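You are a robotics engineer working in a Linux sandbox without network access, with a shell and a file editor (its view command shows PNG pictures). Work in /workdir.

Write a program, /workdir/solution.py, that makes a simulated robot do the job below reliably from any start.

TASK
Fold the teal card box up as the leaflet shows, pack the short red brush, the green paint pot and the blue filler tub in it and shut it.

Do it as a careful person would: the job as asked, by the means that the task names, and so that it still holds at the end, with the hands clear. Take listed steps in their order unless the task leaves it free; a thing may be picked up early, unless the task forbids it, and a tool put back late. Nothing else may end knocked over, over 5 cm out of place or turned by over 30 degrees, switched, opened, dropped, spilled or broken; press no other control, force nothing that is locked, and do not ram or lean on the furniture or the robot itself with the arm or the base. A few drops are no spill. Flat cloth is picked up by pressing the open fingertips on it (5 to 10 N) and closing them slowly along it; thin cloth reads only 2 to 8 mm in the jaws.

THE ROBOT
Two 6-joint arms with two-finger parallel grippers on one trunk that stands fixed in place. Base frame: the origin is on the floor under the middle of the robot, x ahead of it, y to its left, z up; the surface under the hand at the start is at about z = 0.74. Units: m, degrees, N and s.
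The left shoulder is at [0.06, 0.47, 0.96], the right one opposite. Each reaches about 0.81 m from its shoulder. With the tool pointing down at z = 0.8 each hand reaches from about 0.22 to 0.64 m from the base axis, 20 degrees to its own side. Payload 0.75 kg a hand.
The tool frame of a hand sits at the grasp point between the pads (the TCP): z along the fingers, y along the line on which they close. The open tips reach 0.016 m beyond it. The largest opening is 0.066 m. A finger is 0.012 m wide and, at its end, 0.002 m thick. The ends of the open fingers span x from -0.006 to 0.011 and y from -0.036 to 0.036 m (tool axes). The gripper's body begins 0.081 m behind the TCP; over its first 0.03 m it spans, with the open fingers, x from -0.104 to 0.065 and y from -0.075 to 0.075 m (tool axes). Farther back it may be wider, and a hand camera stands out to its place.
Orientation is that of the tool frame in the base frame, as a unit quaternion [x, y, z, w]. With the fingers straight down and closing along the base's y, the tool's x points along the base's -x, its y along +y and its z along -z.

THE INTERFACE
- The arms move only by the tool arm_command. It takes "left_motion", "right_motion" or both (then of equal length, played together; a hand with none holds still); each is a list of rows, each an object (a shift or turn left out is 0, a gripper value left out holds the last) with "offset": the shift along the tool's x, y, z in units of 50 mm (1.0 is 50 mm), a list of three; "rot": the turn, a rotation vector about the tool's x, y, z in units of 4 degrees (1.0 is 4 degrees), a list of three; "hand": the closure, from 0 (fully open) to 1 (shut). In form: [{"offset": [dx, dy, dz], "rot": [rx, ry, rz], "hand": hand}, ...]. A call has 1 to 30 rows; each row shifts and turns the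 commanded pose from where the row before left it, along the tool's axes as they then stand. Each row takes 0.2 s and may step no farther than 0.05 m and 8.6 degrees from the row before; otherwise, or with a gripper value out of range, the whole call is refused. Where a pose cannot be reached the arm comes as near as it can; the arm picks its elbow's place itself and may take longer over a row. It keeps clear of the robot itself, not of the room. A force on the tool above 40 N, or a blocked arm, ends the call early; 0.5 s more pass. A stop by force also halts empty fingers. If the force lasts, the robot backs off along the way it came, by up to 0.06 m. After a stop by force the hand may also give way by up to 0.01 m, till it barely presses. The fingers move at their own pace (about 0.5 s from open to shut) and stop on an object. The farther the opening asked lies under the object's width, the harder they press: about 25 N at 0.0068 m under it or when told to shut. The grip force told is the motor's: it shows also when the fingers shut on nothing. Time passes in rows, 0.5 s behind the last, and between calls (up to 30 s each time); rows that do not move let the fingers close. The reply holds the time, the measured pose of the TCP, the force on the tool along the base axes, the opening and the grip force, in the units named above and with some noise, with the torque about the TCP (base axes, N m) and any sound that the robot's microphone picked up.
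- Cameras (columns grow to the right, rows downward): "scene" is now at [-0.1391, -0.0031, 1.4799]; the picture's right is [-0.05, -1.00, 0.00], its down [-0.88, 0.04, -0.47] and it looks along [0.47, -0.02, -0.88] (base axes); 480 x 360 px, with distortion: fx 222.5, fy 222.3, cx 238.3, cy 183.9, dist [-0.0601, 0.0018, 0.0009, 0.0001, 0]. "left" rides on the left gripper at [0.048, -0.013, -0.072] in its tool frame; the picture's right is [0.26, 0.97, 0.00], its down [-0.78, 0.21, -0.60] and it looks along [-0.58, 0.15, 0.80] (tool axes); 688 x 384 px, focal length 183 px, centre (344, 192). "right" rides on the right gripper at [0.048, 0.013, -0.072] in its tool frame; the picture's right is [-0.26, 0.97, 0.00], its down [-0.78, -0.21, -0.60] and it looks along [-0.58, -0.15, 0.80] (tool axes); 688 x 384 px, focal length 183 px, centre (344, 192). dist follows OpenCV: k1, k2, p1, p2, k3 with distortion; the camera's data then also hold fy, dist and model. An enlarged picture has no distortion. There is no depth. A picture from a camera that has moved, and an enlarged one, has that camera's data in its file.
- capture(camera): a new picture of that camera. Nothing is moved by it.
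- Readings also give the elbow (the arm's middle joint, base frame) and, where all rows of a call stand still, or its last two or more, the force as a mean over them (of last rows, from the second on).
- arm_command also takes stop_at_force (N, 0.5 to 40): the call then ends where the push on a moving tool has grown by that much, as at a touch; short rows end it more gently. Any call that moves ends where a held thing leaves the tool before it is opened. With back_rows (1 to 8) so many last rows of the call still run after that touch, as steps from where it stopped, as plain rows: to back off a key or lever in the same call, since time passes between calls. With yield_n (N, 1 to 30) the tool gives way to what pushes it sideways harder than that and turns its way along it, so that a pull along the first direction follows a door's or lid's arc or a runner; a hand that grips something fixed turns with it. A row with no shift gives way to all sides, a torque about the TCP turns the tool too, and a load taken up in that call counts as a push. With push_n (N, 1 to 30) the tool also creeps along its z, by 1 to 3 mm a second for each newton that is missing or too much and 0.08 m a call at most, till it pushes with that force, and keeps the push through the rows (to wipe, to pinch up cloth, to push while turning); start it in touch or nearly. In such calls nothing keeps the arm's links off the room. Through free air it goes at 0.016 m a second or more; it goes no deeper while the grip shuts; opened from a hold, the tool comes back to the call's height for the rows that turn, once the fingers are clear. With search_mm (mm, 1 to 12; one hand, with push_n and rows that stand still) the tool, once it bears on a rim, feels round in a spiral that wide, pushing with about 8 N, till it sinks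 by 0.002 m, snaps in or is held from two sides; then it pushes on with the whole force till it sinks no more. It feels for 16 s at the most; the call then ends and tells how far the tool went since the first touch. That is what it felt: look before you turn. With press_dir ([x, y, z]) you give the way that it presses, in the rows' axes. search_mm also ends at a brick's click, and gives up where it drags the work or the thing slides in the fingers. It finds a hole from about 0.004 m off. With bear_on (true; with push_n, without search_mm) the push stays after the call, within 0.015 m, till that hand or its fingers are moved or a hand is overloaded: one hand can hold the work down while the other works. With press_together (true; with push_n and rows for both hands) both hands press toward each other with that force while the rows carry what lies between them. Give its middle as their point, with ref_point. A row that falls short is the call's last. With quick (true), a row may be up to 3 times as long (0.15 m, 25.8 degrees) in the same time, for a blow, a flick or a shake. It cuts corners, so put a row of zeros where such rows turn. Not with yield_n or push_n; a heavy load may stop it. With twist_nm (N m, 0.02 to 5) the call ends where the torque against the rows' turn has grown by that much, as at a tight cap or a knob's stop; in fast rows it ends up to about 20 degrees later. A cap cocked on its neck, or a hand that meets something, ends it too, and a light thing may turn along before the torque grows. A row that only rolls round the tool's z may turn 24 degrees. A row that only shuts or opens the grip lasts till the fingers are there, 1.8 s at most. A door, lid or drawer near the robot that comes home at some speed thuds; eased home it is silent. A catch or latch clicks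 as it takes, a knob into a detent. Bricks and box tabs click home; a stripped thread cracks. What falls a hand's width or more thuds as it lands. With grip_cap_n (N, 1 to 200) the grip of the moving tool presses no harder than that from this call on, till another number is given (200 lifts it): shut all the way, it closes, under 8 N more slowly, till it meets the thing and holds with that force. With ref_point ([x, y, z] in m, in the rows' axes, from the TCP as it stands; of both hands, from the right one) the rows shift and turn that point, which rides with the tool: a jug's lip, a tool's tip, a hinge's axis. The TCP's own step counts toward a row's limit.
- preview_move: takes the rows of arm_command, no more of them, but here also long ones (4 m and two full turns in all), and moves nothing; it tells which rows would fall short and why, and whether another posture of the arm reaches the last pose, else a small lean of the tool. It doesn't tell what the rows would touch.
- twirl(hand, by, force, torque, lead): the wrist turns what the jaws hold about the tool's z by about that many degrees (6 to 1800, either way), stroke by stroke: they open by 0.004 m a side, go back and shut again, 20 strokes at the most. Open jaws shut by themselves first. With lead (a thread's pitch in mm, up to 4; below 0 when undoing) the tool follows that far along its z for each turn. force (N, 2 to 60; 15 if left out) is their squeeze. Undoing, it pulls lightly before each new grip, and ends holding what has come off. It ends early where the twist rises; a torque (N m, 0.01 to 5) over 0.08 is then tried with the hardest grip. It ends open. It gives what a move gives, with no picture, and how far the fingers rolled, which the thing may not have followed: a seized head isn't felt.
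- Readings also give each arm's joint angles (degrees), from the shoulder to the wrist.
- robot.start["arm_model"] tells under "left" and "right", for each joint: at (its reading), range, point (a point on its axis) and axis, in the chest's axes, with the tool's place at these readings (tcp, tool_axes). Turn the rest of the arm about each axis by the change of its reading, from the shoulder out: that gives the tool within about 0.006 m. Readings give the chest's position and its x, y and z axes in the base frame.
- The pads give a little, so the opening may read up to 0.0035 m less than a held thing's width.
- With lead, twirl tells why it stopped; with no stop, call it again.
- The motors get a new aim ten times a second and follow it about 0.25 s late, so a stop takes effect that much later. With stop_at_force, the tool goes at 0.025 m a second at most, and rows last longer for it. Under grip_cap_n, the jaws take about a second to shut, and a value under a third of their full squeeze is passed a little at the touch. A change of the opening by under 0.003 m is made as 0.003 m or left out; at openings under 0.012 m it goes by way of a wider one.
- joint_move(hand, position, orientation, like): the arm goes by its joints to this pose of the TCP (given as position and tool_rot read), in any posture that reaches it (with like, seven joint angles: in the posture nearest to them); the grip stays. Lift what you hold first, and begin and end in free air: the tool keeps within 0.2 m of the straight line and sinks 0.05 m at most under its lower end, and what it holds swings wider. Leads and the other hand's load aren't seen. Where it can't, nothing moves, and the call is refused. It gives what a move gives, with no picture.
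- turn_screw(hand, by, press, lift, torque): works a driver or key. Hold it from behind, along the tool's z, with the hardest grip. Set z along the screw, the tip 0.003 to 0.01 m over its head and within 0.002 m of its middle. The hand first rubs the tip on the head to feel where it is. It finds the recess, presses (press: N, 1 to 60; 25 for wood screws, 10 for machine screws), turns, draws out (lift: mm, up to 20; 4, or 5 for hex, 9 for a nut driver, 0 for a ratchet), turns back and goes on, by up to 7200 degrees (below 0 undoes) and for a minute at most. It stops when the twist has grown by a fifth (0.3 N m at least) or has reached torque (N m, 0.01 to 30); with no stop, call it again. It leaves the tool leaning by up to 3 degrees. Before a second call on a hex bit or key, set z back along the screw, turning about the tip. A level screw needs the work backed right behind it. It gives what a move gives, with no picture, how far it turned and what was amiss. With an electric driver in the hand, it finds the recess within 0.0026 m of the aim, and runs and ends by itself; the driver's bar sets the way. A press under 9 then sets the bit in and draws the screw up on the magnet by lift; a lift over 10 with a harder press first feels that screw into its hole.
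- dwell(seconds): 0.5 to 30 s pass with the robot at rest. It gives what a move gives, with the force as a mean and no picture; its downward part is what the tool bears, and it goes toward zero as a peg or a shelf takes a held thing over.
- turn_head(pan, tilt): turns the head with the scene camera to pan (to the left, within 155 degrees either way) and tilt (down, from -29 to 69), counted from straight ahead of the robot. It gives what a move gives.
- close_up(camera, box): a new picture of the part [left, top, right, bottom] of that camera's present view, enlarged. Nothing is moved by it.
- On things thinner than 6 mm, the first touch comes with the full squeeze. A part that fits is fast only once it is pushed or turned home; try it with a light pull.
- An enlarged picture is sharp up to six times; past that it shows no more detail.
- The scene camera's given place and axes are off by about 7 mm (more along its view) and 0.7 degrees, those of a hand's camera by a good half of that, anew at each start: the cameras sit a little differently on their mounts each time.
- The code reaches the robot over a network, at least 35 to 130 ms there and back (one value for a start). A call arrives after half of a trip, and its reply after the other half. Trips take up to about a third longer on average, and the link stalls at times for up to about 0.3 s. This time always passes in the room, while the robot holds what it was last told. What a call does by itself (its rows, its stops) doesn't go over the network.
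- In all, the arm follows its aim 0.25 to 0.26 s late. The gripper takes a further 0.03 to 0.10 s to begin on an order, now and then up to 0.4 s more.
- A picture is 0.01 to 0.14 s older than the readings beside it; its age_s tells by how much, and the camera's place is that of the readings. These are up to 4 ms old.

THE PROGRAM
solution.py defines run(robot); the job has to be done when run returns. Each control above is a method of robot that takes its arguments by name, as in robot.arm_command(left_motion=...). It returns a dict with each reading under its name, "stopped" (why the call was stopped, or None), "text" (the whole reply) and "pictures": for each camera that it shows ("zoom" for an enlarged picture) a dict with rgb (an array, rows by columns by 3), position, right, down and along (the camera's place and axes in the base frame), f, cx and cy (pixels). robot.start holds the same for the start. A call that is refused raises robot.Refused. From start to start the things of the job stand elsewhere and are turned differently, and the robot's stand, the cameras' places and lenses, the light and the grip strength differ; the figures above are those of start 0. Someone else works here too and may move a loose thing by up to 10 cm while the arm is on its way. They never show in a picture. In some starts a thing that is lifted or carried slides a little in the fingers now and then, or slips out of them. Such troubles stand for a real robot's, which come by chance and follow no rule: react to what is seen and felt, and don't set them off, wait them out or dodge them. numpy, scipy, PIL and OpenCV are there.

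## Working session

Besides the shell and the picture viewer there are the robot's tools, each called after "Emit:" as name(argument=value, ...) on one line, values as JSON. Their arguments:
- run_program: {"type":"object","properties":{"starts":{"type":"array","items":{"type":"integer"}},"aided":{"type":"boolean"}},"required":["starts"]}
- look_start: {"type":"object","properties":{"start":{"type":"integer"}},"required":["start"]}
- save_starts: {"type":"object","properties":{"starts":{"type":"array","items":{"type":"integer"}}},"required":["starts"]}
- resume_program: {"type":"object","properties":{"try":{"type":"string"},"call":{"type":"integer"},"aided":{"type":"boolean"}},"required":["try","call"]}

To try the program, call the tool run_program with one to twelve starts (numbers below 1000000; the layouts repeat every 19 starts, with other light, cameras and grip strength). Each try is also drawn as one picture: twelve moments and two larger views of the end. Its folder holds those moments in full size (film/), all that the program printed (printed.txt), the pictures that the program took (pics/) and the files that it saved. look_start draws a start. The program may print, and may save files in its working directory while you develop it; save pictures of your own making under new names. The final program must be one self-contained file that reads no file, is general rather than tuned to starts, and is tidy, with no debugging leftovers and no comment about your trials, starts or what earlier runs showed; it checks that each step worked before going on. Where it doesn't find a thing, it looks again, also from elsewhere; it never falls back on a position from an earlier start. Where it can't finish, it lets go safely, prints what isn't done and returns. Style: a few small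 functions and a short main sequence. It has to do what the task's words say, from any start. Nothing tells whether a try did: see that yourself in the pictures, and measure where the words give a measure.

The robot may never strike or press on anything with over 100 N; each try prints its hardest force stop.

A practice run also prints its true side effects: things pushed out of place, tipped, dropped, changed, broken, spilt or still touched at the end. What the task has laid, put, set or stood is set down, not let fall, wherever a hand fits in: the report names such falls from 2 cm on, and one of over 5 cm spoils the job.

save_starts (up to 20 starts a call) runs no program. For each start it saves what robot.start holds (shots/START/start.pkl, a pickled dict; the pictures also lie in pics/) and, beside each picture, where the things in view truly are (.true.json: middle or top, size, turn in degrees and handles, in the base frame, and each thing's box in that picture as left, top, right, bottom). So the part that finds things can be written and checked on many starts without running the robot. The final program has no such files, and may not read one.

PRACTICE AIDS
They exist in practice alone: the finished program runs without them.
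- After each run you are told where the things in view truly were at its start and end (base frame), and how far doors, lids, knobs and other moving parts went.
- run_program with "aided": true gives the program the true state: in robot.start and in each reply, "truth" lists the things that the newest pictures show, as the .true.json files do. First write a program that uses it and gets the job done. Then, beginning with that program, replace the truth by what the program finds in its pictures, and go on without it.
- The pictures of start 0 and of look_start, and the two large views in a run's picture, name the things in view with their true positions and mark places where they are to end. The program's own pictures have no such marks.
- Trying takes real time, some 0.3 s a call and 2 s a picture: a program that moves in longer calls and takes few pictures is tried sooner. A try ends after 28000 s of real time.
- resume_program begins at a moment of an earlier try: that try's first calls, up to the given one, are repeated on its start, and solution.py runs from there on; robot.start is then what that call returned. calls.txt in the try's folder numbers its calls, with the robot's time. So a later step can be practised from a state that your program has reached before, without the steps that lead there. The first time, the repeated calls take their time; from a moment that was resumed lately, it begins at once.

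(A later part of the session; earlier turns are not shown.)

```bash
cd /workdir && sed -n 48,150p src/f_ops.py; cat src/e_look.py
```

```text
            return Step(self.T, None, push - self.force * Z, twist=np.cross(lever, push))
        play({arm: steps, self.arm: [counter(step) for step in steps]})


class Hands(Workplace):
    """The movements that the job is made of."""

    def hover(self, arm, T, gap):
        """Come over a pose given in the box's frame, and see that the box hasn't been moved meanwhile."""
        before = self.box.T
        arm.travel(before @ raised(T, 62 - T[2, 3]), gap)
        self.look()
        if distance(before, self.box.T) > 15:
            raise Trouble('the box has been moved')
        return self.box.T @ T

    def pin(self, arm, u, v, tilt, force=23, gap=58, swing=0):
        """Press the box down with two fingertips."""
        hand = aim((0, 0, CARD + 5 * sin(tilt)), (0, -arm.side * sin(tilt), -cos(tilt)), arm.side * X)
        T = self.hover(arm, pose((u, v, 0), turn(Z, swing)) @ hand, gap)
        holder, above = Holder(arm, T, force), raised(T, 15)
        arm.follow([Step(P) for P in line(arm.goal, above, 15) + line(above, T, 5)]
                   + [holder.step(share) for share in np.linspace(0, 1, 5)])
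        self.rep('pinned', arm, '-')  #dev
        return holder

    def haul(self, holders, to):
        """Drag the flat blank along by the fingertips that pin it; returns how far it has lagged behind any of them."""
        paths = {}
        for holder in holders:
            poses = [P @ inv(self.box.T) @ holder.T for P in line(self.box.T, to, 10, 2)]
            pull = 0.45 * holder.force * unit(poses[-1][:3, 3] - holder.T[:3, 3])
            holder.T = poses[-1]
            paths[holder.arm] = [Step(T, None, pull - holder.force * Z) for T in poses + poses[-1:] * 2] + [holder.step()] * 2
        play(paths)
        self.box.T = to
        self.look()
        self.rep('hauled', holders[-1].arm, '-')  #dev
        return max(distance(holder.T, self.box.T @ inv(to) @ holder.T) for holder in holders)

    def fetch(self, to):
        """Drag the blank to a station: the right hand brings it near, and it takes both to turn it."""
        yaw, holders, lag = heading(self.box.T[:3, 0]), [], 0
        if abs(self.box.T[1, 3] - to[1, 3]) > 25 or not self.box.is_at(to, 90, 4):
            spots = (np.clip(10 - 1.2 * yaw, 10, 50), -185), (50, -150), (55, -110)
            spot = max(spots, key=lambda spot: min(apply(self.box.T, (*spot, 0))[0], 285))
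            holders.append(self.pin(self.R, *spot, 0, 12, 50, -yaw))
            nearer = on_table(to[0, 3] + max(0, -3 * (yaw + 8)), to[1, 3], yaw)
            if distance(self.box.T, nearer) > 25 and self.haul(holders, nearer) > 50:
                return
        holders.append(self.pin(self.L, 0, *((109, 25, 15) if holders else (10, 33, 14)), 50, -heading(self.box.T[:3, 0])))
        for _ in range(3):
            if lag < 35 and not self.box.is_at(to, 5, 2 if len(holders) > 1 else 5):
                lag += self.haul(holders, to)

    def grip_wall(self, arm, name, camera, inset=0, radius=26, along=0, tilt=0):
        x, _, z = turn(-Y, self.box.angle[name]) @ (radius, 0, inset)
        T = self.hover(arm, inv(self.box.T) @ Fork(self.box, name, camera, along, tilt).at(x, z, 0, 0).T, 30)
        arm.follow([Step(P) for P in line(arm.goal, T, 10)] + [Step(T, 0)] * 3)
        self.rep('gripped', arm, name)  #dev
        if arm.gap < 1 or arm.gap > 14:
            raise Trouble(f'the {name} is not between the fingers')
        return Holder(arm, T, 8)

    def grip_front(self):
        return self.grip_wall(self.L, 'front wall', -X, 3.3, 20)

    def slide(self, grip, to):
        """Move the box by the wall that is gripped."""
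        T = to @ inv(self.box.T) @ grip.T
        grip.arm.follow([grip.step(0)] + [Step(P) for P in line(grip.T, T, 12, 3)] + [Step(T)] * 2)
        grip.T, self.box.T = T, to

    def break_in(self, holder, arm, fork):
        """Lift a flat panel a little by friction: the fingertip pushes on its edge and carries it up."""
        def lifting(angle, share=1, reach=0):
            return fork.on_edge(length + reach, angle, 8, 62, push * share, min(0.5 + angle / 30, 1) * share * 250 / length)

        def caught():
            return np.linalg.norm(fork.tip_of(arm)) > length - 9
        length = extent(fork.name)
        fork.sink = 7 * (apply(fork.frame, length * X)[0] < self.near - 8)
        for push in 16, 18, 20, 22:
            arm.go(fork.at(length + 8, 22, 8, 62).T)
            holder.against(arm, [fork.at(length + x, z, 8, 62, -inward, -down) for x, z, inward, down in keyed(
                (8, 18, 0, 0), (4, 8, 4, 0, 0), (1, 8, 0, 0, 1), (2, 8, 0, 0, 6), (5, 0, 0, 7, 6), (4, 0, 0, push, 4))])
            self.rep('touch', arm, fork.name)  #dev
            holder.against(arm, [lifting(angle) for angle in range(2, 22, 3)])
            self.rep(f'up {fork.angle_of(arm):.0f} {fork.tip_of(arm)}', arm, fork.name)  #dev
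            top = 20 + caught() * np.clip(23 - np.degrees((fork.tip_of(arm)[1] - 0.7) / length), 0, 12)
            if caught():
                holder.against(arm, [lifting(*key) for key in keyed((20,), (4, top), (13, top))])
            self.rep(f'held {fork.angle_of(arm):.0f} {fork.tip_of(arm)}', arm, fork.name)  #dev
            self.box.angle[fork.name] = 8 * caught()
            holder.against(arm, [lifting(top, *key) for key in keyed((0.5, 0), (2, 0, 2), (2, 0, 14))])
            self.look(20)
            self.rep('off', arm, fork.name)  #dev
            if self.box.angle[fork.name]:
                return
        raise Trouble('the fingertip slips off the edge')

    def sweep(self, holder, arm, fork, top, overlap, lean, hold):
        """Get a fingertip under a panel's edge, fold the panel over, and hold it there while the crease sets."""
# ---------------------------------------------------------------- the workplace

class Workplace:
    """The two arms, and what the cameras have shown of the table, the box and the things."""

    def __init__(self, robot):
        self.robot, self.L, self.R = robot, Arm(robot, 'left'), Arm(robot, 'right')
        self.box, self.things, self.correction = Box(on_table(400, -100)), things(), np.eye(4)
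        self.wide = self.near = self.left = None

    def clear_hands(self):
        rest = {arm: pose((300, arm.side * 420, TABLE + 190)) @ DOWN for arm in (self.L, self.R)}
        away = [arm for arm in rest if distance(arm.goal, rest[arm]) > 30]
        with suppress(Trouble):
            play({arm: arm.way_out() for arm in away if arm.goal[2, 3] < TABLE + 45 or self.box.angle['lid'] > 20})
        with suppress(Trouble):
            play({arm: arm.route(rest[arm], height=120) for arm in away})
        if self.L.adrift or self.R.adrift:
            for arm in rest:
                arm.jump(rest[arm])

    def ensure(self, what, act, done, tries=5):
        """Do a step, take the hands away and check it; try again if it didn't come off."""
        for _ in range(tries):
            try:
                act()
            except (Trouble, self.robot.Refused) as trouble:
                print(f'{what}: {trouble}')
            with suppress(Trouble, self.robot.Refused):
                self.clear_hands()
                if done():
                    return
        raise Trouble(what)

    def view(self, points, margin):
        """An enlarged picture of the part of the scene that holds the points."""
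        p = self.wide.pixel(points)
        middle, half = (p.max(0) + p.min(0)) / 2, max((np.ptp(p, axis=0) + 2 * margin) / [8, 6]) * np.array([4, 3])
        corners = np.clip([middle - half, middle + half], 0, self.wide.teal.shape[::-1])
        reply = self.robot.close_up(camera='scene', box=[int(c) for c in corners.ravel()])
        return Picture(reply['pictures']['zoom'], self.correction)

    def survey(self):
        for pan, tilt in (0, 58), (-25, 58), (25, 58), (0, 42):
            self.robot.turn_head(pan=pan, tilt=tilt)
            self.wide = Picture(self.robot.capture(camera='scene')['pictures']['scene'], self.correction)
            if locate_box(self.wide, self.box, 300, 180):
                return
        raise Trouble('finding the box')

    def look(self, reach=120):
        """See where the box is now, within a reach of where it should be."""
        for margin in 12, 40, 12:
            before, pic = self.box.T, self.view(np.vstack(self.box.outlines(self.wide.T[:3, 3])), margin)
            if locate_box(pic, self.box, reach, reach // 4) and distance(before, self.box.T) < 40:
                self.seen(before)  #dev
                return pic
        raise Trouble('seeing the box')

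    def inspect(self, *names):
        """Find the box with the hands clear and measure some creases; returns the first one's angle."""
        try:
            pic = self.look()
        except Trouble:
            self.survey()
            pic = self.look()
        for name in names:
            measure(pic, self.box, name, np.arange(-51 if 'ear' in name.split() else 0, self.box.angle[name] + 40, 3))
        locate_box(pic, self.box, 12, 3)
        for name in names:
            measure(pic, self.box, name, self.box.angle[name] + np.arange(-6, 7), 0)
        self.measured(names)  #dev
        return self.box.angle[names[0]]

    def find(self, *wanted):
        """Look for things with the head's camera and, if need be, with the left hand's from several places."""
        pic = self.view([(self.near + x, y, TABLE) for x in (0, 400) for y in (-130, self.left)], 8)
        for thing in wanted:
            T = thing.find(pic, (self.near + 100, 170), 300)
            for y in 300, 150, 0:
                if T is None:
                    self.L.travel(pose((self.near + 80, y, TABLE + 200)) @ DOWN, 66, height=200)
                    T = thing.find(self.L.picture(), (self.near + 100, 170), 300)
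            self.clear_hands()
            if T is None:
                raise Trouble(f'finding the {thing.name}')
            thing.T = T
            self.found(thing)  #dev

    def get_bearings(self):
        """Find the box and the table's edges, and level the head's camera by the flat blank."""
        self.clear_hands()
        self.survey()
        pic = self.look()
        fit = locate_camera(pic, pic.T, self.box, (5, 3, 2, 2))
        if fit:
            self.correction = inv(pic.T) @ fit[0]
            self.wide.T = self.wide.T @ self.correction
        self.near, self.left = table_edges(self.wide)
        print('correction', difference(np.eye(4), self.correction), 'edges', self.near, self.left)  #dev

    def recentre(self):
        """Shift the frame of the head's camera onto the robot's, by what both arms make of the difference."""
        shift = pose((*-(self.L.error[6:8] + self.R.error[6:8]) / 2, 0))
        self.correction = self.correction @ inv(self.wide.T) @ shift @ self.wide.T
        self.wide.T, self.box.T = shift @ self.wide.T, shift @ self.box.T
        self.near, self.left = self.near + shift[0, 3], self.left + shift[1, 3]
        self.gauge = self.gauge if self.gauge is None else self.gauge @ inv(shift)  #dev
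        print('recentred', shift[:2, 3], 'edges', self.near, self.left, self.gauge is None or apply(self.gauge, (370, 0, 740)) - (370, 0, 740))  #dev
        for arm in self.L, self.R:
            arm.views = [(q, shift @ camera, weight) for q, camera, weight in arm.views]
            arm.refit()

    def calibrate(self, views, enough):
        """Hold each hand over the flat blank in several postures, until it has enough good views."""
        for arm in self.R, self.L:
            for u, v, z, lean, nod, yaw in views:
                T = pose(apply(self.box.T, (u, arm.side * v, z)), turn((-arm.side * lean, -nod, 0), 1) @ turn(Z, yaw)) @ DOWN
                while arm.overreach(T):
                    T = pose(10 * unit(arm.points[1] - T[:3, 3]) * [1, 1, 0]) @ T
                arm.travel(T, 66, height=90)
                self.look()
                if not arm.mount_found:
                    arm.find_mount()
                arm.calibrate(self.box)
                if len(arm.views) >= enough:
                    break
            print(arm.name, 'error', arm.error)  #dev
            self.clear_hands()
        self.recentre()
```

```bash
cd /workdir && cat src/g_job.py src/x_dev.py
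```

```text
# ---------------------------------------------------------------- the job

# Where the box stands for a step: the least x, the least distance from the table's near edge, y and yaw.
STATIONS = {'far side': (322, 85, -70, -5), 'near side': (394, 148, -70, -5), 'front': (355, 90, -25, -5),
            'back': (362, 90, 10, 0), 'far wing': (330, 85, 85, 0), 'near wing': (381, 135, 95, 0),
            'flap': (381, 135, 95, 0), 'packing': (345, 88, 10, 0), 'lid': (335, 72, -42, -14)}

# How a panel is folded up from the table: the left hand's pin, the right hand's fork and sweep, the angle
# at which the panel is to rest, and the least that will do.
FOLDS = {'far side': ((-15, -5, 33), (-Y, -60, 16), (12, 20, 10), 88, 82),
         'near side': ((25, 55, 33), (-Y, 0, 8), (12, 20, 10), 88, 82),
         'far wing': ((0, -198, 31), (-Y, -50, 16), (10, 14, 4), 62, 45),
         'near wing': ((10, -196, 31), (-Y, 50, 8), (10, 14, 4), 62, 45),
         'flap': ((13, -178, 30), (-X, 0, 0), (10, 20, 10), 86, 72)}

# Postures over the blank in which the hands' cameras are used: u, v, height, lean, nod and yaw.
VIEWS = [(0, 30, 70, 25, 10, 0), (0, 50, 90, 20, 10, -70), (0, 30, 60, 0, 0, 0), (40, 30, 90, 20, 0, 70), (0, 20, 90, 10, -20, 0)]


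class Job(Hands):
    def station(self, name):
        """Where a step is done; a near panel that is to be lifted ends either well on the table or well past its edge."""
        least, margin, y, yaw = STATIONS[name]
        overhangs = margin > 100 and least < self.near + margin - 32
        return on_table(least if overhangs else max(least, self.near + margin), y, yaw)

    def bring(self, name):
        """Move the box to a station, by a wall if it has one."""
        to = self.station(name)
        for reach, swing in (12, 4), (16, 6), (20, 7), (25, 8), (25, 8):
            self.look()
            if self.box.is_at(to, reach, swing) and self.box.T[0, 3] > to[0, 3] - 0.6 * reach:
                return
            if self.box.angle['front wall'] > 80:
                self.slide(self.grip_front(), to)
            elif self.box.angle['near side'] > 80:
                self.slide(self.grip_wall(self.R, 'near side', -Y), to)
            else:
                self.fetch(to)
            self.clear_hands()
        raise Trouble('the box has not come along')

    def in_the_way(self, thing, T, margin=0):
        """Whether a thing stands where the box comes to be, or the hand that works at its front."""
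        (x, y), radius = thing.spine(T).T, thing.width / 2 + margin
        in_lane = abs(x - self.station('front')[0, 3] - 12) < 30 + radius
        return (y - radius < 196 + 1.3 * thing.height * in_lane).any()

    def parking(self, thing, slot, nod):
        """The free place out of the way that is nearest to a slot."""
        def free(T):
            spine, radius, others = thing.spine(T), thing.width / 2, [other for other in self.things if other is not thing]
            gaps = [(spine[:, None] - other.spine(other.T)) / (radius + other.width / 2 + np.array([8, 26])) for other in others]
            gaps += [(spine - other.low_parts(other.T)) / (radius + 18) for other in others if other.long]
            return (spine[0, 0] - radius > self.near + 12 and T[1, 3] + radius < self.left - 12
                    and min(np.linalg.norm(gap, axis=-1).min() for gap in gaps) > 1 and not self.in_the_way(thing, T, 6))
        places = [on_table(x, y) for x in np.arange(max(274, 258 + 1.5 * nod), self.near + 300, 6) for y in range(200, 440, 6)]
        for T in sorted(places, key=lambda T: (T[0, 3] > self.near + 260, distance(T, slot))):
            if free(T):
                return T
        raise Trouble(f'there is no room for the {thing.name}')

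    def park(self, thing):
        def act():
            slot = on_table(max(367, self.near + 135) + 2.55 * thing.place[0], min(self.left - 40, 265))
            T, nod = self.reach_for(thing, slot[0, 3])
            self.carry(thing, T, nod, self.parking(thing, slot, nod))

        def done():
            self.find(*self.things)
            return not self.in_the_way(thing, thing.T)
        self.ensure(f'putting the {thing.name} aside', act, done)

    def prepare(self, station):
        """Put aside what is in the way, and bring the box to a station."""
        self.find(*self.things)
        for _ in range(6):
            blocking = [thing for thing in self.things if self.in_the_way(thing, thing.T)]
            if blocking:
                self.park(max(blocking, key=lambda thing: (max(thing.T[1, 3], 150), -thing.place[0])))
        self.bring(station)

    def get_ready(self):
        def again():
            self.prepare('far side')
            self.calibrate(VIEWS[1:] + VIEWS[:1], 6)
        self.get_bearings()
        self.ensure('locating the hands', lambda: self.calibrate(VIEWS, 2), lambda: self.L.views and self.R.views)
        self.ensure('laying the blank ready', again, lambda: min(len(self.L.views), len(self.R.views)) >= 4)

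    def fold(self, name):
        """Fold a panel up from the table."""
        pin, (camera, along, tilt), sweep, wanted, least = FOLDS[name]
        top = wanted / 0.665 + 11

        def act():
            nonlocal top
            self.prepare(name)
            holder, fork = self.pin(self.L, *pin), Fork(self.box, name, camera, along, min(tilt, 8))
            self.R.travel(fork.at(extent(name) + 8, 25, 8, 62).T, 62)
            if self.box.angle[name] < 30:
                self.break_in(holder, self.R, fork)
            elif self.box.angle[name] > wanted - 25:
                top = min(top + (wanted - self.box.angle[name]) / 0.665, 162)
            self.sweep(holder, self.R, Fork(self.box, name, camera, along, tilt), top, *sweep)

        def done():
            if 'wing' not in name:
                return self.inspect(*family(name)) >= least
            self.look()
            self.R.travel(Fork(self.box, name, camera, 0, 10).at(45, 70, 0, 66).T, 66)
            measure(self.R.picture(), self.box, name, range(0, 91, 3), 0)
            self.measured([name])  #dev
            self.clear_hands()
            return self.box.angle[name] >= least
        self.ensure(f'folding the {name} up', act, done)

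    def fold_ears(self, end):
        ears = [f'{where} {end} ear' for where in (FAR, NEAR)]

        def unfolded():
            return [ear for ear in ears if self.box.angle[ear] < 72]

        def act():
            self.prepare(end)
            if end == 'front':
                self.pin(self.R, 0, -66, 28, 20, 40)
            else:
                self.L.follow([self.grip_front().step()])
            for ear in unfolded():
                self.look(20)
                self.fold_ear(*((self.L, ear, 46) if end == 'front' else (self.R, ear, 40)))

        def done():
            self.inspect(*ears)
            return not unfolded()
        self.ensure(f'folding the {end} ears in', act, done)

    def fold_front(self):
        def lift():
            self.prepare('front')
            fork = Fork(self.box, 'front wall', -X)
            self.L.travel(fork.at(111, 40, 40, 62).T, 62)
            self.slip_under(self.grip_wall(self.R, 'near side', -Y), self.L, fork, 97, about((100, 0, 0), Y, 9))
            self.R.withdraw()
            self.stand_up(self.pin(self.R, 0, -66, 28, 20, 40), self.L, fork, 97, 3, 90, 38)

        def roll():
            self.prepare('front')
            holder, fork = self.pin(self.R, 0, -66, 28, 20, 40), Fork(self.box, 'front wall', -X, finger=-1)
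            self.roll_over(holder, self.L, fork)
            self.click_home(holder, self.L, fork)
        self.ensure('raising the front wall', lift, lambda: self.inspect('front wall') >= 25)
        self.ensure('rolling the front wall over the ears', roll, lambda: self.inspect('front wall') >= 82)

    def raise_back(self):
        def act():
            self.prepare('packing')
            grip, fork = self.grip_front(), Fork(self.box, 'back wall', -X)
            self.slip_under(grip, self.R, fork, 210, about((0, 88, 0), -X, 4.5))
            self.stand_up(grip, self.R, fork, 210, 8, 98, 55)
        self.ensure('raising the back wall', act, lambda: self.inspect('back wall') >= 30)

    def pack(self, thing):
        def place():
            return self.box.T @ pose((*thing.place, CARD))

        def act():
            self.bring('packing')
            self.find(*self.things)
            self.carry(thing, *self.reach_for(thing, 0), place())

        def done():
            self.look()
            self.find(thing)
            return thing.set_down and distance(thing.T, place()) < 14
        thing.set_down = False
        self.ensure(f'packing the {thing.name}', act, done)

    def shut(self):
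        def act():
            if self.box.angle['lid'] < 55:
                grip = self.grip_wall(self.L, 'far side', -Y, 0, 30, 46, -30)
                self.slide(grip, self.station('lid'))
                self.look(30)
                self.swing_lid(grip)
                self.tuck_wings()
            else:
                self.R.travel(self.astride(self.R, 90, self.box.angle['lid'] - 10, 100, 36).T, 66, height=150)
            self.tuck_flap()

        def done():
            self.robot.dwell(seconds=10)
            self.inspect('lid', 'back wall', 'lid')
            return self.box.angle['back wall'] + self.box.angle['lid'] >= 176
        self.ensure('shutting the lid', act, done, 3)


def work(job):
    job.get_ready()
    job.fold('far side')
    job.fold('near side')
    job.fold_ears('front')
    job.fold_front()
    job.fold_ears('back')
    for name in 'far wing', 'near wing', 'flap':
        job.fold(name)
    job.raise_back()
    for thing in job.things:
        job.pack(thing)
    job.shut()


def run(robot):
    try:
        work(Job(robot))
    except (Trouble, robot.Refused) as trouble:
        print(f'Not done: {trouble}, and all that comes after it.')
# ================= dev helpers
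import pickle, base64, zlib
np.set_printoptions(precision=1,suppress=True,linewidth=200)
OUT=[]
def print(*a): OUT.append(' '.join(f'{x:.1f}' if isinstance(x,float) else str(x) for x in a)+'\n')
class Rec:
    def __init__(s,robot): s.r=robot; s.start=robot.start; s.Refused=robot.Refused; s.log=[]; s.truth={t['name']:t for t in robot.start.get('truth',[])}; s.fresh=list(s.truth); s.n=0; s.tag=''; s.time=0
    def __getattr__(s,f):
        def g(**k):
            r=getattr(s.r,f)(**k); s.n+=1; s.time=r.get('time_s',s.time)
            if r.get('truth'): s.truth.update({t['name']:t for t in r['truth']}); s.fresh=[t['name'] for t in r['truth']]
            d={a:b for a,b in r.items() if a!='pictures'}; d['pictures']={c:{a:b for a,b in p.items() if a!='rgb'} for c,p in r.get('pictures',{}).items()}; d['tag']=s.tag
            s.log.append((s.n,f,k,d))
            if r.get('stopped'): print('STOPPED',s.n,r['stopped'])
            extra=[l for l in r.get('text','').split('\n') if l and not l.startswith(('left_','right_','time_s','chest','head pan')) and 'joints allow' not in l and 'stops so far' not in l]
            if extra and f not in('capture','close_up'): print('TEXT',s.n,' '.join(extra)[:300])
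            return r
        return g
TRUE={n:'teal card box '+n.replace('far','left').replace('near','right').replace('wing','lid wing').replace('flap','lid flap') for n in list(PANELS)[1:]}
SHORT=dict(zip(list(PANELS)[1:],'F T I B L FL fS fF fB fW nS nF nB nW'.split()))
MARKS={'side':((86.5,0),(109.1,0)),'front ear':((109.8,83.4),(109,112)),'back ear':((109.8,-83),(109,-108.5)),'wing':((81.8,-213.3),(99.3,-216)),'front wall':((0,86.6),(0,109.5)),'wall top':((0,131.8),(0,135.3)),'inner wall':((0,138.5),(0,160.7)),'back wall':((0,-86.5),(0,-109.1)),'lid':((0,-131.4),(0,-213))}
def true_box(truth,fresh=None,flat=True):
    b=Box(np.eye(4)); P=[[0,0,1.4]]; Q=[truth['teal card box']['centre']]
    for n,t in TRUE.items():
        if t in truth: b.angle[n]=truth[t]['now']
    if fresh and TRUE['back wall'] not in fresh and TRUE['lid'] in fresh:
        t=truth['teal card box']; p=apply(inv(on_table(*np.array(t['centre'][:2])*1000,t['yaw']+180)),np.array(truth[TRUE['lid']]['centre'])*1000); b.angle['back wall']=heading((-86.5-p[1],p[2]-1.4))-0.65*b.angle['lid']
    for n,t in TRUE.items():
        m=MARKS.get(n.replace('far ','').replace('near ',''))
        if m and t in (fresh or truth) and ('wing' not in n or b.angle['back wall']<1) and all(TRUE[p] in (fresh or truth) for p in [PANELS[n][0]] if p!='base'):
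            for (u,v),key in zip(m,('pivot','centre')): P.append(apply(b.panel(n),(u*(-1 if 'near' in n else 1),v,1.4))); Q.append(truth[t][key])
    P,Q=np.array(P),np.array(Q)*1000
    if len(P)<4:
        t=truth['teal card box']; b.T=on_table(Q[0,0],Q[0,1],t['yaw']+180); return b
    U,_,V=np.linalg.svd((Q-Q.mean(0)).T@(P-P.mean(0))); R=U@np.diag([1,1,np.linalg.det(U@V)])@V
    b.T=pose(Q.mean(0)-R@P.mean(0),R)
    if flat: b.T=on_table(b.T[0,3],b.T[1,3],heading(R[:,0]))
    return b
def est_force(a):
    qc=a.solve(a.command,a.q)[0]; sag,play=a.slack(a.q); F,p,ax=a.chain(a.q); w=1/(play*STIFFNESS)
    return np.linalg.lstsq(np.cross(ax,F[:3,3]-p)/1000*w[:,None],STIFFNESS*(qc+sag-a.q-play*a.lead)*w,rcond=None)[0]
ITEM={'red brush':'short red brush','blue tub':'blue filler tub','green pot':'green paint pot'}
class Halt(Exception): pass
class Dev(Job):
    def __init__(s,robot):
        rec=Rec(robot); s.skip=s.count=s.depth=0; s.gauge=None
        if RESUME:
            st=pickle.loads(zlib.decompress(base64.b64decode(RESUME))); rec.n=st['n']; rec.truth={**st['truth'],**rec.truth}
            def make(C,d): o=C.__new__(C); o.__dict__.update(d); return o
            s.__dict__.update(st['job']); s.robot=rec; s.L,s.R=(make(Arm,{**st[k],'robot':rec}) for k in 'LR'); s.box=make(Box,st['box']); s.wide=make(Picture,{**st['wide'],'teal':np.zeros((360,480))})
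            s.things=things()
            for t,d in zip(s.things,st['things']): t.__dict__.update(d)
            s.skip=st['count']
            for a in s.L,s.R:
                was=a.told; a.read(robot.start)
                if distance(was,a.told)>3: print('DIVERGED',a.name); a.aimed=a.q; a.lose_command()
        else: Job.__init__(s,rec)
    def get_bearings(s):
        if not s.skip: Job.get_bearings(s); s.gauge=None
    def ensure(s,what,act,done,tries=5):
        if s.depth==0:
            s.count+=1
            if s.count<=s.skip: return
            if s.count>STOP: raise Halt
        print('  '*s.depth+'==',s.count,what,'t',s.robot.time); s.depth+=1; s.robot.tag=f'{s.count}'
        try: Job.ensure(s,what,act,done,min(tries,TRIES))
        finally: s.depth-=1
        if s.depth==0: s.mark()
    def mark(s):
        s.robot.dwell(seconds=0.5)
        st=dict(n=s.robot.n,truth=s.robot.truth,count=s.count,job={k:getattr(s,k) for k in ('correction','near','left','gauge')},box=s.box.__dict__,things=[dict(T=t.T,set_down=t.set_down) for t in s.things],wide={k:getattr(s.wide,k) for k in ('T','f','c','k')},**{k:{x:y for x,y in a.__dict__.items() if x!='robot'} for a,k in ((s.L,'L'),(s.R,'R'))})
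        pickle.dump(st,open(f'ck_{s.count}.pkl','wb'))
    def true(s,flat=True): return true_box(s.robot.truth,s.robot.fresh,flat) if 'teal card box' in s.robot.truth else None
    def seen(s,before):
        b=s.true()
        if b is None: return
        if s.gauge is None: s.gauge=b.T@inv(s.box.T)
        d=difference(b.T,s.gauge@s.box.T)[[0,1,5]]
        if abs(d).max()>5.5 or distance(before,s.box.T)>15: print(f'[{s.robot.n}] look err',d,'moved',difference(before,s.box.T)[[0,1,5]])
    def measured(s,names):
        b=s.true(); print(f'[{s.robot.n}] measured',' '.join(f"{SHORT[n]}={s.box.angle[n]:.0f}"+(f"({b.angle[n]:.0f})" if b else '') for n in dict.fromkeys(names)),'at',s.box.T[:2,3],heading(s.box.T[:3,0]))
    def found(s,t):
        q=s.robot.truth.get(ITEM[t.name])
        if q and s.gauge is not None:
            d=(s.gauge@t.T)[:2,3]-np.array(q['centre'][:2])*1000
            if abs(d).max()>9: print(f'[{s.robot.n}] find err',t.name,d)
    def state(s,*ks):
        b=s.true(False)
        if b is None: return ''
        return f"box {b.T[:3,3]-[0,0,TABLE]} {rotvec(b.T[:3,:3])} "+' '.join(f"{SHORT[n]}={a:.0f}"+('' if TRUE[n] in s.robot.fresh else '?') for n,a in b.angle.items() if (n in ks if ks else abs(a)>1))
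    def rep(s,tag,a,*ks): print(f'[{s.robot.n}] .',tag,s.state(*ks),'| gap',a.gap,'err',s.box.T[:3,:3].T@difference(a.goal,a.T)[:3],'F',(s.box.T[:3,:3].T@est_force(a)).round())
    def snap(s,tag,P=(0,0,20),w=50):
        if not SNAPS: return
        old,s.robot.tag=s.robot.tag,tag; u,v=s.wide.pixel(apply(s.box.T,P))
        s.robot.close_up(camera='scene',box=[int(u-w),int(v-w*.75),int(u+w),int(v+w*.75)]); s.robot.tag=old
SNAPS=True; TRIES=3
def run(robot):
    d=Dev(robot)
    try: work(d); print('ALL DONE',d.state())
    except Halt: pass
    except Exception:
        import traceback; print(traceback.format_exc()[-900:])
    finally:
        print('end t',d.robot.time,'calls',d.robot.n)
        pickle.dump((d.robot.start,d.robot.log),open('log.pkl','wb'))
        open('out.txt','w').write(''.join(OUT))
```

```bash
cd /workdir && cat src/c_vis.py; cat sm; cat v; cat t8.py
```

```text
# ---------------------------------------------------------------- pictures

def tint(rgb):
    teal = rgb[..., 1:].mean(-1) - rgb[..., 0]
    return teal / (teal + 2 * rgb[..., 0] + 20)


class Picture:
    def __init__(self, data, correction=np.eye(4)):
        axes = orthonormal(np.array([data['right'], data['down'], data['along']]).T)
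        self.T = pose(np.array(data['position']) * 1000, axes) @ correction
        self.f = np.array([data['f'], data.get('fy', data['f'])])
        self.c = np.array([data['cx'], data['cy']]) - 0.5
        self.k = data.get('dist', [0, 0])
        self.rgb = cv2.GaussianBlur(data['rgb'].astype(np.float32), (0, 0), 0.8)
        self.teal = self.rgb[..., 1:].mean(-1) - self.rgb[..., 0]
        self.tint = tint(self.rgb)

    def pixel(self, P, T=None):
        P = apply(inv(self.T if T is None else T), P)
        x = P[..., :2] / np.maximum(P[..., 2:], 1)
        r = np.minimum((x ** 2).sum(-1, keepdims=True), 3)
        return x * (1 + self.k[0] * r + self.k[1] * r * r) * self.f + self.c

    def inside(self, p, margin=4):
        h, w = self.teal.shape
        return (p[..., 0] > margin) & (p[..., 0] < w - 1 - margin) & (p[..., 1] > margin) & (p[..., 1] < h - 1 - margin)

    def across(self, edges, T=None):
        """Pixels of edge points, and the unit steps in the picture that lead off the card."""
        P, off, along = edges
        p = self.pixel(P, T)
        t = unit(self.pixel(P + along, T) - p + 1e-9)
        n = np.stack([-t[:, 1], t[:, 0]], 1)
        return p, n * np.sign(((self.pixel(P + off, T) - p) * n).sum(1))[:, None]


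def sample(image, p):
    return map_coordinates(image, [p[..., 1], p[..., 0]], order=1, mode='nearest')


def teal_ends(pic, T, edges, reach):
    """For each edge point, the place within reach (pixels) where the teal ends most sharply."""
    p, n = pic.across(edges, T)
    s = np.arange(-reach - 2, reach + 2.1, 0.5)
    path = p[:, None] + s[:, None] * n[:, None]
    teal, hue = sample(pic.teal, path), sample(pic.tint, path)
    drop = (teal[:, :-4] - teal[:, 4:]) * (hue[:, :-4] > 0.16)
    i, k = np.arange(len(p)), drop.argmax(1).clip(1, len(s) - 6)
    a, b, c = drop[i, k - 1], drop[i, k], drop[i, k + 1]
    off = s[k + 2] + 0.25 * (a - c) / np.minimum(a - 2 * b + c, -1e-6)
    ok = pic.inside(p) & (apply(inv(T), edges[0])[:, 2] > 30) & (abs(off) < reach + 0.5)
    ok &= (b > 8) & (hue[i, k] - hue[i, k + 4] > 0.08)
    if reach > 5:
        ok &= sample(pic.tint, p + (off + 5)[:, None] * n) < 0.1
    return ok, p + off[:, None] * n, n


def fit_edges(pic, camera, count, edges, reaches):
    """The numbers x for which camera(x) sees the edges where the picture has them, their information, and the hits."""
    x = np.zeros(count)
    for reach in reaches:
        ok, found, n = teal_ends(pic, camera(x), edges, reach)
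        if ok.sum() < 25:
            return None

        def miss(x):
            return ((pic.pixel(edges[0, ok], camera(x)) - found[ok]) * n[ok]).sum(1)
        for _ in range(4):
            r = miss(x)
            J = np.stack([(miss(x + e * 0.01) - r) / 0.01 for e in np.eye(count)], 1)
            w = 1 / (1 + (r / (reach / 5 + 0.1)) ** 2)
            information = J.T @ (J * w[:, None])
            x = x - np.linalg.solve(information + np.eye(count) * reach * 0.01, J.T @ (w * r))
    return x, information, abs(r) < 1


def locate_camera(pic, T, blank, reaches):
    """The camera's pose and its information matrix from a view of the flat blank, starting at a guess T."""
    edges = blank.edges(T[:3, 3])
    edges = edges[:, ~blank.covers(T[:3, 3], edges[0] + 3 * edges[1] - 2 * Z, '') | (abs(apply(inv(blank.T), edges[0])[:, 1] - 81) < 3)]
    fit = fit_edges(pic, lambda x: T @ nudge(x), 6, edges, reaches)
    return (T @ nudge(fit[0]), fit[1], fit[2].sum()) if fit and fit[2].mean() > 0.75 and fit[2].sum() > 115 else None


def plan(pic, centre, half, height=0, step=3):
    """A picture laid onto a level plane: the points of a square grid, and their colours."""
    ticks = np.arange(-(half // step), half // step + 1) * step
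    points = np.stack(np.broadcast_arrays(centre[0] + ticks[:, None], centre[1] + ticks, TABLE + height), -1)
    return points, cv2.remap(pic.rgb, pic.pixel(points).astype(np.float32), None, cv2.INTER_LINEAR)


def bare(rgb):
    """Where the light wood of the table shows."""
    light = 3 * rgb[..., 1] - 2 * rgb[..., 2]
    return (light > 0.7 * np.percentile(light[rgb[..., 1] > 0], 85)) & (tint(rgb) < 0.1)


def card_or_table(rgb):
    """1 for card, -1 for table, and next to nothing for what may hide either."""
    return np.clip((tint(rgb) - 0.1) / 0.1, -0.1, 1) - 0.9 * bare(rgb).astype(np.float32)


def fill(shape, polygons):
    mask = np.zeros(shape, np.float32)
    for polygon in polygons:
        cv2.fillPoly(mask, [np.round(polygon * 16).astype(np.int32)], 1, shift=4)
    return mask


def search_box(pic, box, reach, turns):
    """The pose within reach and turns of the expected one at which the box's silhouette covers the most card."""
    step, half, eye, expected = 4, 380, pic.T[:3, 3], box.T
    points, rgb = plan(pic, expected[:3, 3], half + reach, 0, step)
    evidence, middle, best = card_or_table(rgb), points[half // step:-(half // step), half // step:-(half // step)], None
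    for degrees in turns:
        box.T = expected @ pose(R=turn(Z, degrees))
        shadows = [eye + (P - eye) * (TABLE - eye[2]) / (P[:, 2:] - eye[2]) for P in box.outlines(eye)]
        template = fill((2 * half // step + 1,) * 2, [(P - expected[:3, 3] + half)[:, 1::-1] / step for P in shadows])
        scores = cv2.matchTemplate(evidence, template, cv2.TM_CCORR) / template.sum()
        if best is None or scores.max() > best[0]:
            best = scores.max(), pose(middle.reshape(-1, 3)[scores.argmax()], box.T[:3, :3])
    box.T = expected
    return best[1]


def refine_box(pic, box, guess):
    """How many edge points agree with the picture, and at which pose near a guess they do."""
    def moved(x):
        return guess @ nudge([x[0], x[1], 0, 0, 0, x[2]])
    expected, box.T = box.T, guess
    edges, box.T = box.edges(pic.T[:3, 3]), expected
    fit = fit_edges(pic, lambda x: guess @ inv(moved(x)) @ pic.T, 3, edges, (7, 5, 3, 2, 2))
    return (fit[2].sum(), moved(fit[0])) if fit else (0, guess)


def locate_box(pic, box, reach, swing):
    """Put the box where the picture shows it, within a reach and swing of where it was; False if it doesn't show."""
    coarse = search_box(pic, box, reach, range(-swing, swing + 1, 3))
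    near, *far = (refine_box(pic, box, guess) for guess in [box.T] + [coarse @ pose(v * Y) for v in (0, -6, 6)])
    hits, T = max([near] + [fit for fit in far if 0.95 * fit[0] > near[0]], key=lambda fit: fit[0])
    if hits >= 60:
        box.T = T
    return hits >= 60


def measure(pic, box, name, angles, margin=15):
    """Set a crease to the angle at which silhouette and cut edges fit best, if that beats the expected one by a margin."""
    eye, evidence = pic.T[:3, 3], card_or_table(pic.rgb)
    lines = np.clip(cv2.morphologyEx(pic.tint, cv2.MORPH_BLACKHAT, np.ones((7, 7))) / 0.15 - 0.25, -0.25, 1)
    scale = (pic.f[0] / np.linalg.norm(box.T[:3, 3] - eye)) ** 2
    angles, scores = [box.angle[name], *angles], []
    for box.angle[name] in angles:
        P, off, _ = box.edges(eye, family(name), cut=True)
        facing = np.clip((unit(eye - P) * off).sum(1), 0, 1)
        covered = (evidence * fill(evidence.shape, [pic.pixel(P) for P in box.outlines(eye)])).sum() / scale
        scores.append(covered + 16 * facing @ sample(lines, pic.pixel(P)))
    scores[0] += margin
    box.angle[name] = angles[np.argmax(scores)]


def table_edges(pic):
    """How near to the robot and how far to its left the table is seen to reach."""
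    points, rgb = plan(pic, (400, 280), 220)
    x, y, wood = points[:, 0, 0], points[0, :, 1], bare(rgb) | (tint(rgb) > 0.2)
    near = x[np.argmax(wood[:, y < 260].mean(1) > 0.5)] + 8
    return near, y[wood[(x > near) & (x < near + 200)].mean(0) > 0.4].max() - 5


# ---------------------------------------------------------------- the things to pack

def blobs(image, least):
    """The masks of the patches that stand out at one of several levels and have at least so many pixels."""
    for level in 0.3, 0.5, 0.7:
        mask = cv2.morphologyEx((image > level).astype(np.uint8), cv2.MORPH_OPEN, np.ones((5, 5)))
        _, labels, stats, _ = cv2.connectedComponentsWithStats(mask)
        for label in 1 + np.flatnonzero(stats[1:, cv2.CC_STAT_AREA] > least):
            yield labels == label


class Thing:
    """One of the things to pack: its size, the colour that marks it and its place in the box."""

    def __init__(self, name, length, width, height, place, colour):
        self.name, self.length, self.width, self.height, self.place, self.colour = name, length, width, height, place, colour
        self.long, self.opening, self.T, self.set_down = length > width, min(width + 22, 66), None, False

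    def hold(self, nod):
        """The pose of the fingertips that hold it, in its own frame."""
        return pose((12 if self.long else 16) * Z, turn(-Y, nod)) @ DOWN @ pose(8 * Z)

    def spine(self, T):
        """Points whose circles of the thing's width make up its outline."""
        return apply(T, np.outer(np.linspace(-0.5, 0.5, 7) * (self.length - self.width), X))[:, :2]

    def low_parts(self, T, nod=0):
        """Where the open fingers come down beside it and, with a hand that leans far, the hand's camera."""
        return apply(T, [(x, s * (self.opening / 2 + 3), 0) for s in (-1, 1) for x in (0, -90 * (nod > 30))])[:, None, :2]

    def find(self, pic, around, half):
        """Where in a square the thing stands, judged by its coloured lid or handle; None if that isn't seen."""
        step, long = 1.5, self.long
        points, rgb = plan(pic, around, half, self.height - 5, step)
        member = np.clip(self.colour(*np.moveaxis(np.log(rgb + 8), -1, 0)), 0, 1)
        wanted, found = np.array([19, 60] if long else [self.width] * 2), []
        for blob in blobs(member, 600 / step ** 2):
            spread, axes = np.linalg.eigh(np.cov(points[blob][:, :2].T))
            misfit = abs(np.log(np.sqrt(spread * (12 if long else 16)) / wanted)).max()
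            found.append((misfit - member[blob].mean() / 3, points[blob].mean(0), heading(axes[:, 1]) * long))
        if not found or min(f[0] for f in found) > 0.15:
            return None
        _, middle, yaw = min(found, key=lambda f: f[0])
        if not long:
            return on_table(*middle[:2])
        ways = [on_table(*middle[:2], yaw + flip) for flip in (0, 180)]
        return max(ways, key=lambda T: self.ferrule(pic, T)) @ pose(27 * X)

    @staticmethod
    def ferrule(pic, T):
        """How clearly a grey strip beyond the handle's end stands out from its surroundings, and is no other thing."""
        def strip(image, y):
            return sample(image, pic.pixel(apply(T, [(x, y, 11) for x in range(38, 84, 2)])))
        red, green, blue = np.moveaxis(np.log(pic.rgb + 8), -1, 0)
        contrast = np.minimum(*(abs(strip(blue - red, 0) - strip(blue - red, y)) for y in (-24, 24)))
        coloured = strip(green - red, 0) > 0.15
        return contrast[:8] @ ~coloured[:8] - 0.1 * coloured.sum()


def things():
    return [Thing('red brush', 119, 24, 17, (0, -42), lambda r, g, b: (r - np.maximum(g, b)) / 0.4 - 2 * abs(g - b)),
            Thing('blue tub', 50, 50, 28, (36, 16), lambda r, g, b: np.minimum(b - g - 0.12, g - r) / 0.25),
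            Thing('green pot', 42, 42, 34, (-36, 16),
                  lambda r, g, b: np.min([g - r - 0.03, 0.42 - (g - r), 2 * (g - b) + 0.08, g - 4.3], 0) / 0.18)]


#!/bin/bash
# sm RUN : short summary of every start of a run
for d in runs/${1}_*; do echo "#### $d"; grep -v "^  File\|^    [a-z~^]\|^Traceback\|held thing left\|^TEXT\|view\|error\|mount\|\] \. \|^hand sees.*\[.*\] yaw\|^span\|^correction\|^recentred\|aside t\|~~~\|^end t" $d/out.txt | cut -c1-110 | awk '/^== /{printf "\n%s(%s) ",$2,$NF; next} /measured/{sub(/ at .*/,""); sub(/.*measured /,""); printf "%s; ",$0; next} {printf "\n    %s\n",$0}' | grep -v '^$' | tr '\n' ' ' | sed -E 's/ {4,}/\n    /g'; echo; done
#!/usr/bin/env python3
# v run cols scale callnumbers/tags...
import sys,glob,os,pickle,cv2,numpy as np
def pictures(run):
    st,log=pickle.load(open(run+'/log.pkl','rb'))
    fs=sorted([f for f in glob.glob(run+'/pics/*.png') if not os.path.basename(f).startswith('000')],key=lambda f:int(os.path.basename(f).split('_')[0]))
    ls=[l for l in log if l[1] in('capture','close_up')]
    return list(zip(ls,fs[len(fs)-len(ls):]))
def find(r): return sorted(glob.glob('runs/*'))[-1] if r=='last' else sorted(glob.glob(f'runs/{r}*'))[-1]
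if __name__=='__main__':
    run=find(sys.argv[1]); cols,scale=int(sys.argv[2]),float(sys.argv[3]); sel=sys.argv[4:]; T=[]
    for (n,f,k,d),fn in pictures(run):
        cam='z' if f=='close_up' else k['camera'][0]
        if any(s in(str(n),d['tag'],d['tag']+':'+cam,cam,'all') for s in sel):
            i=cv2.imread(fn); i=cv2.resize(i,None,fx=scale,fy=scale,interpolation=cv2.INTER_AREA)
            for c,w in((0,3),((0,255,255),1)): cv2.putText(i,f"{n} {d['tag']}",(4,16),0,.5,c,w)
            T.append(i)
    h,w=max(i.shape[0] for i in T),max(i.shape[1] for i in T); T=[np.pad(i,((0,h-i.shape[0]),(0,w-i.shape[1]),(0,0))) for i in T]
    while len(T)%cols: T.append(T[0]*0)
    cv2.imwrite('pics/m.png',np.vstack([np.hstack(T[i:i+cols]) for i in range(0,len(T),cols)])); print(run,len(T))
exec(open('tv.py').read())
def log(r): return pickle.load(open(v.find(r)+'/log.pkl','rb'))[1]
def show(r,a,b):
    print('##',r); truth={}
    for n,f,k,d in log(r):
        truth.update({t['name']:t for t in d.get('truth',[])})
        if a<=n<=b and 'left_position' in d:
            B=true_box(truth,None); s=f"{n} {f[:5]} {[len(x) for y,x in k.items() if 'motion' in y]} box {B.T[:2,3].round()} {heading(B.T[:3,0]):.0f}"
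            for h in 'left','right':
                T=pose(np.array(d[h+'_position'])*1000,Rotation.from_quat(d[h+'_tool_rot']).as_matrix())@TIP
                if T[2,3]<790: s+=f" | {h[0]} {T[:3,3].round()} inbox {(inv(B.T)@T)[:2,3].round()} F {np.round(d[h+'_contact_force'])}"
            print(s.replace('. ',' ').replace('.]',']'))
if __name__=='__main__':
    show('060_start60',48,59); show('060_start78',58,60); show('060_start77',101,107); show('060_start62',175,180)
```

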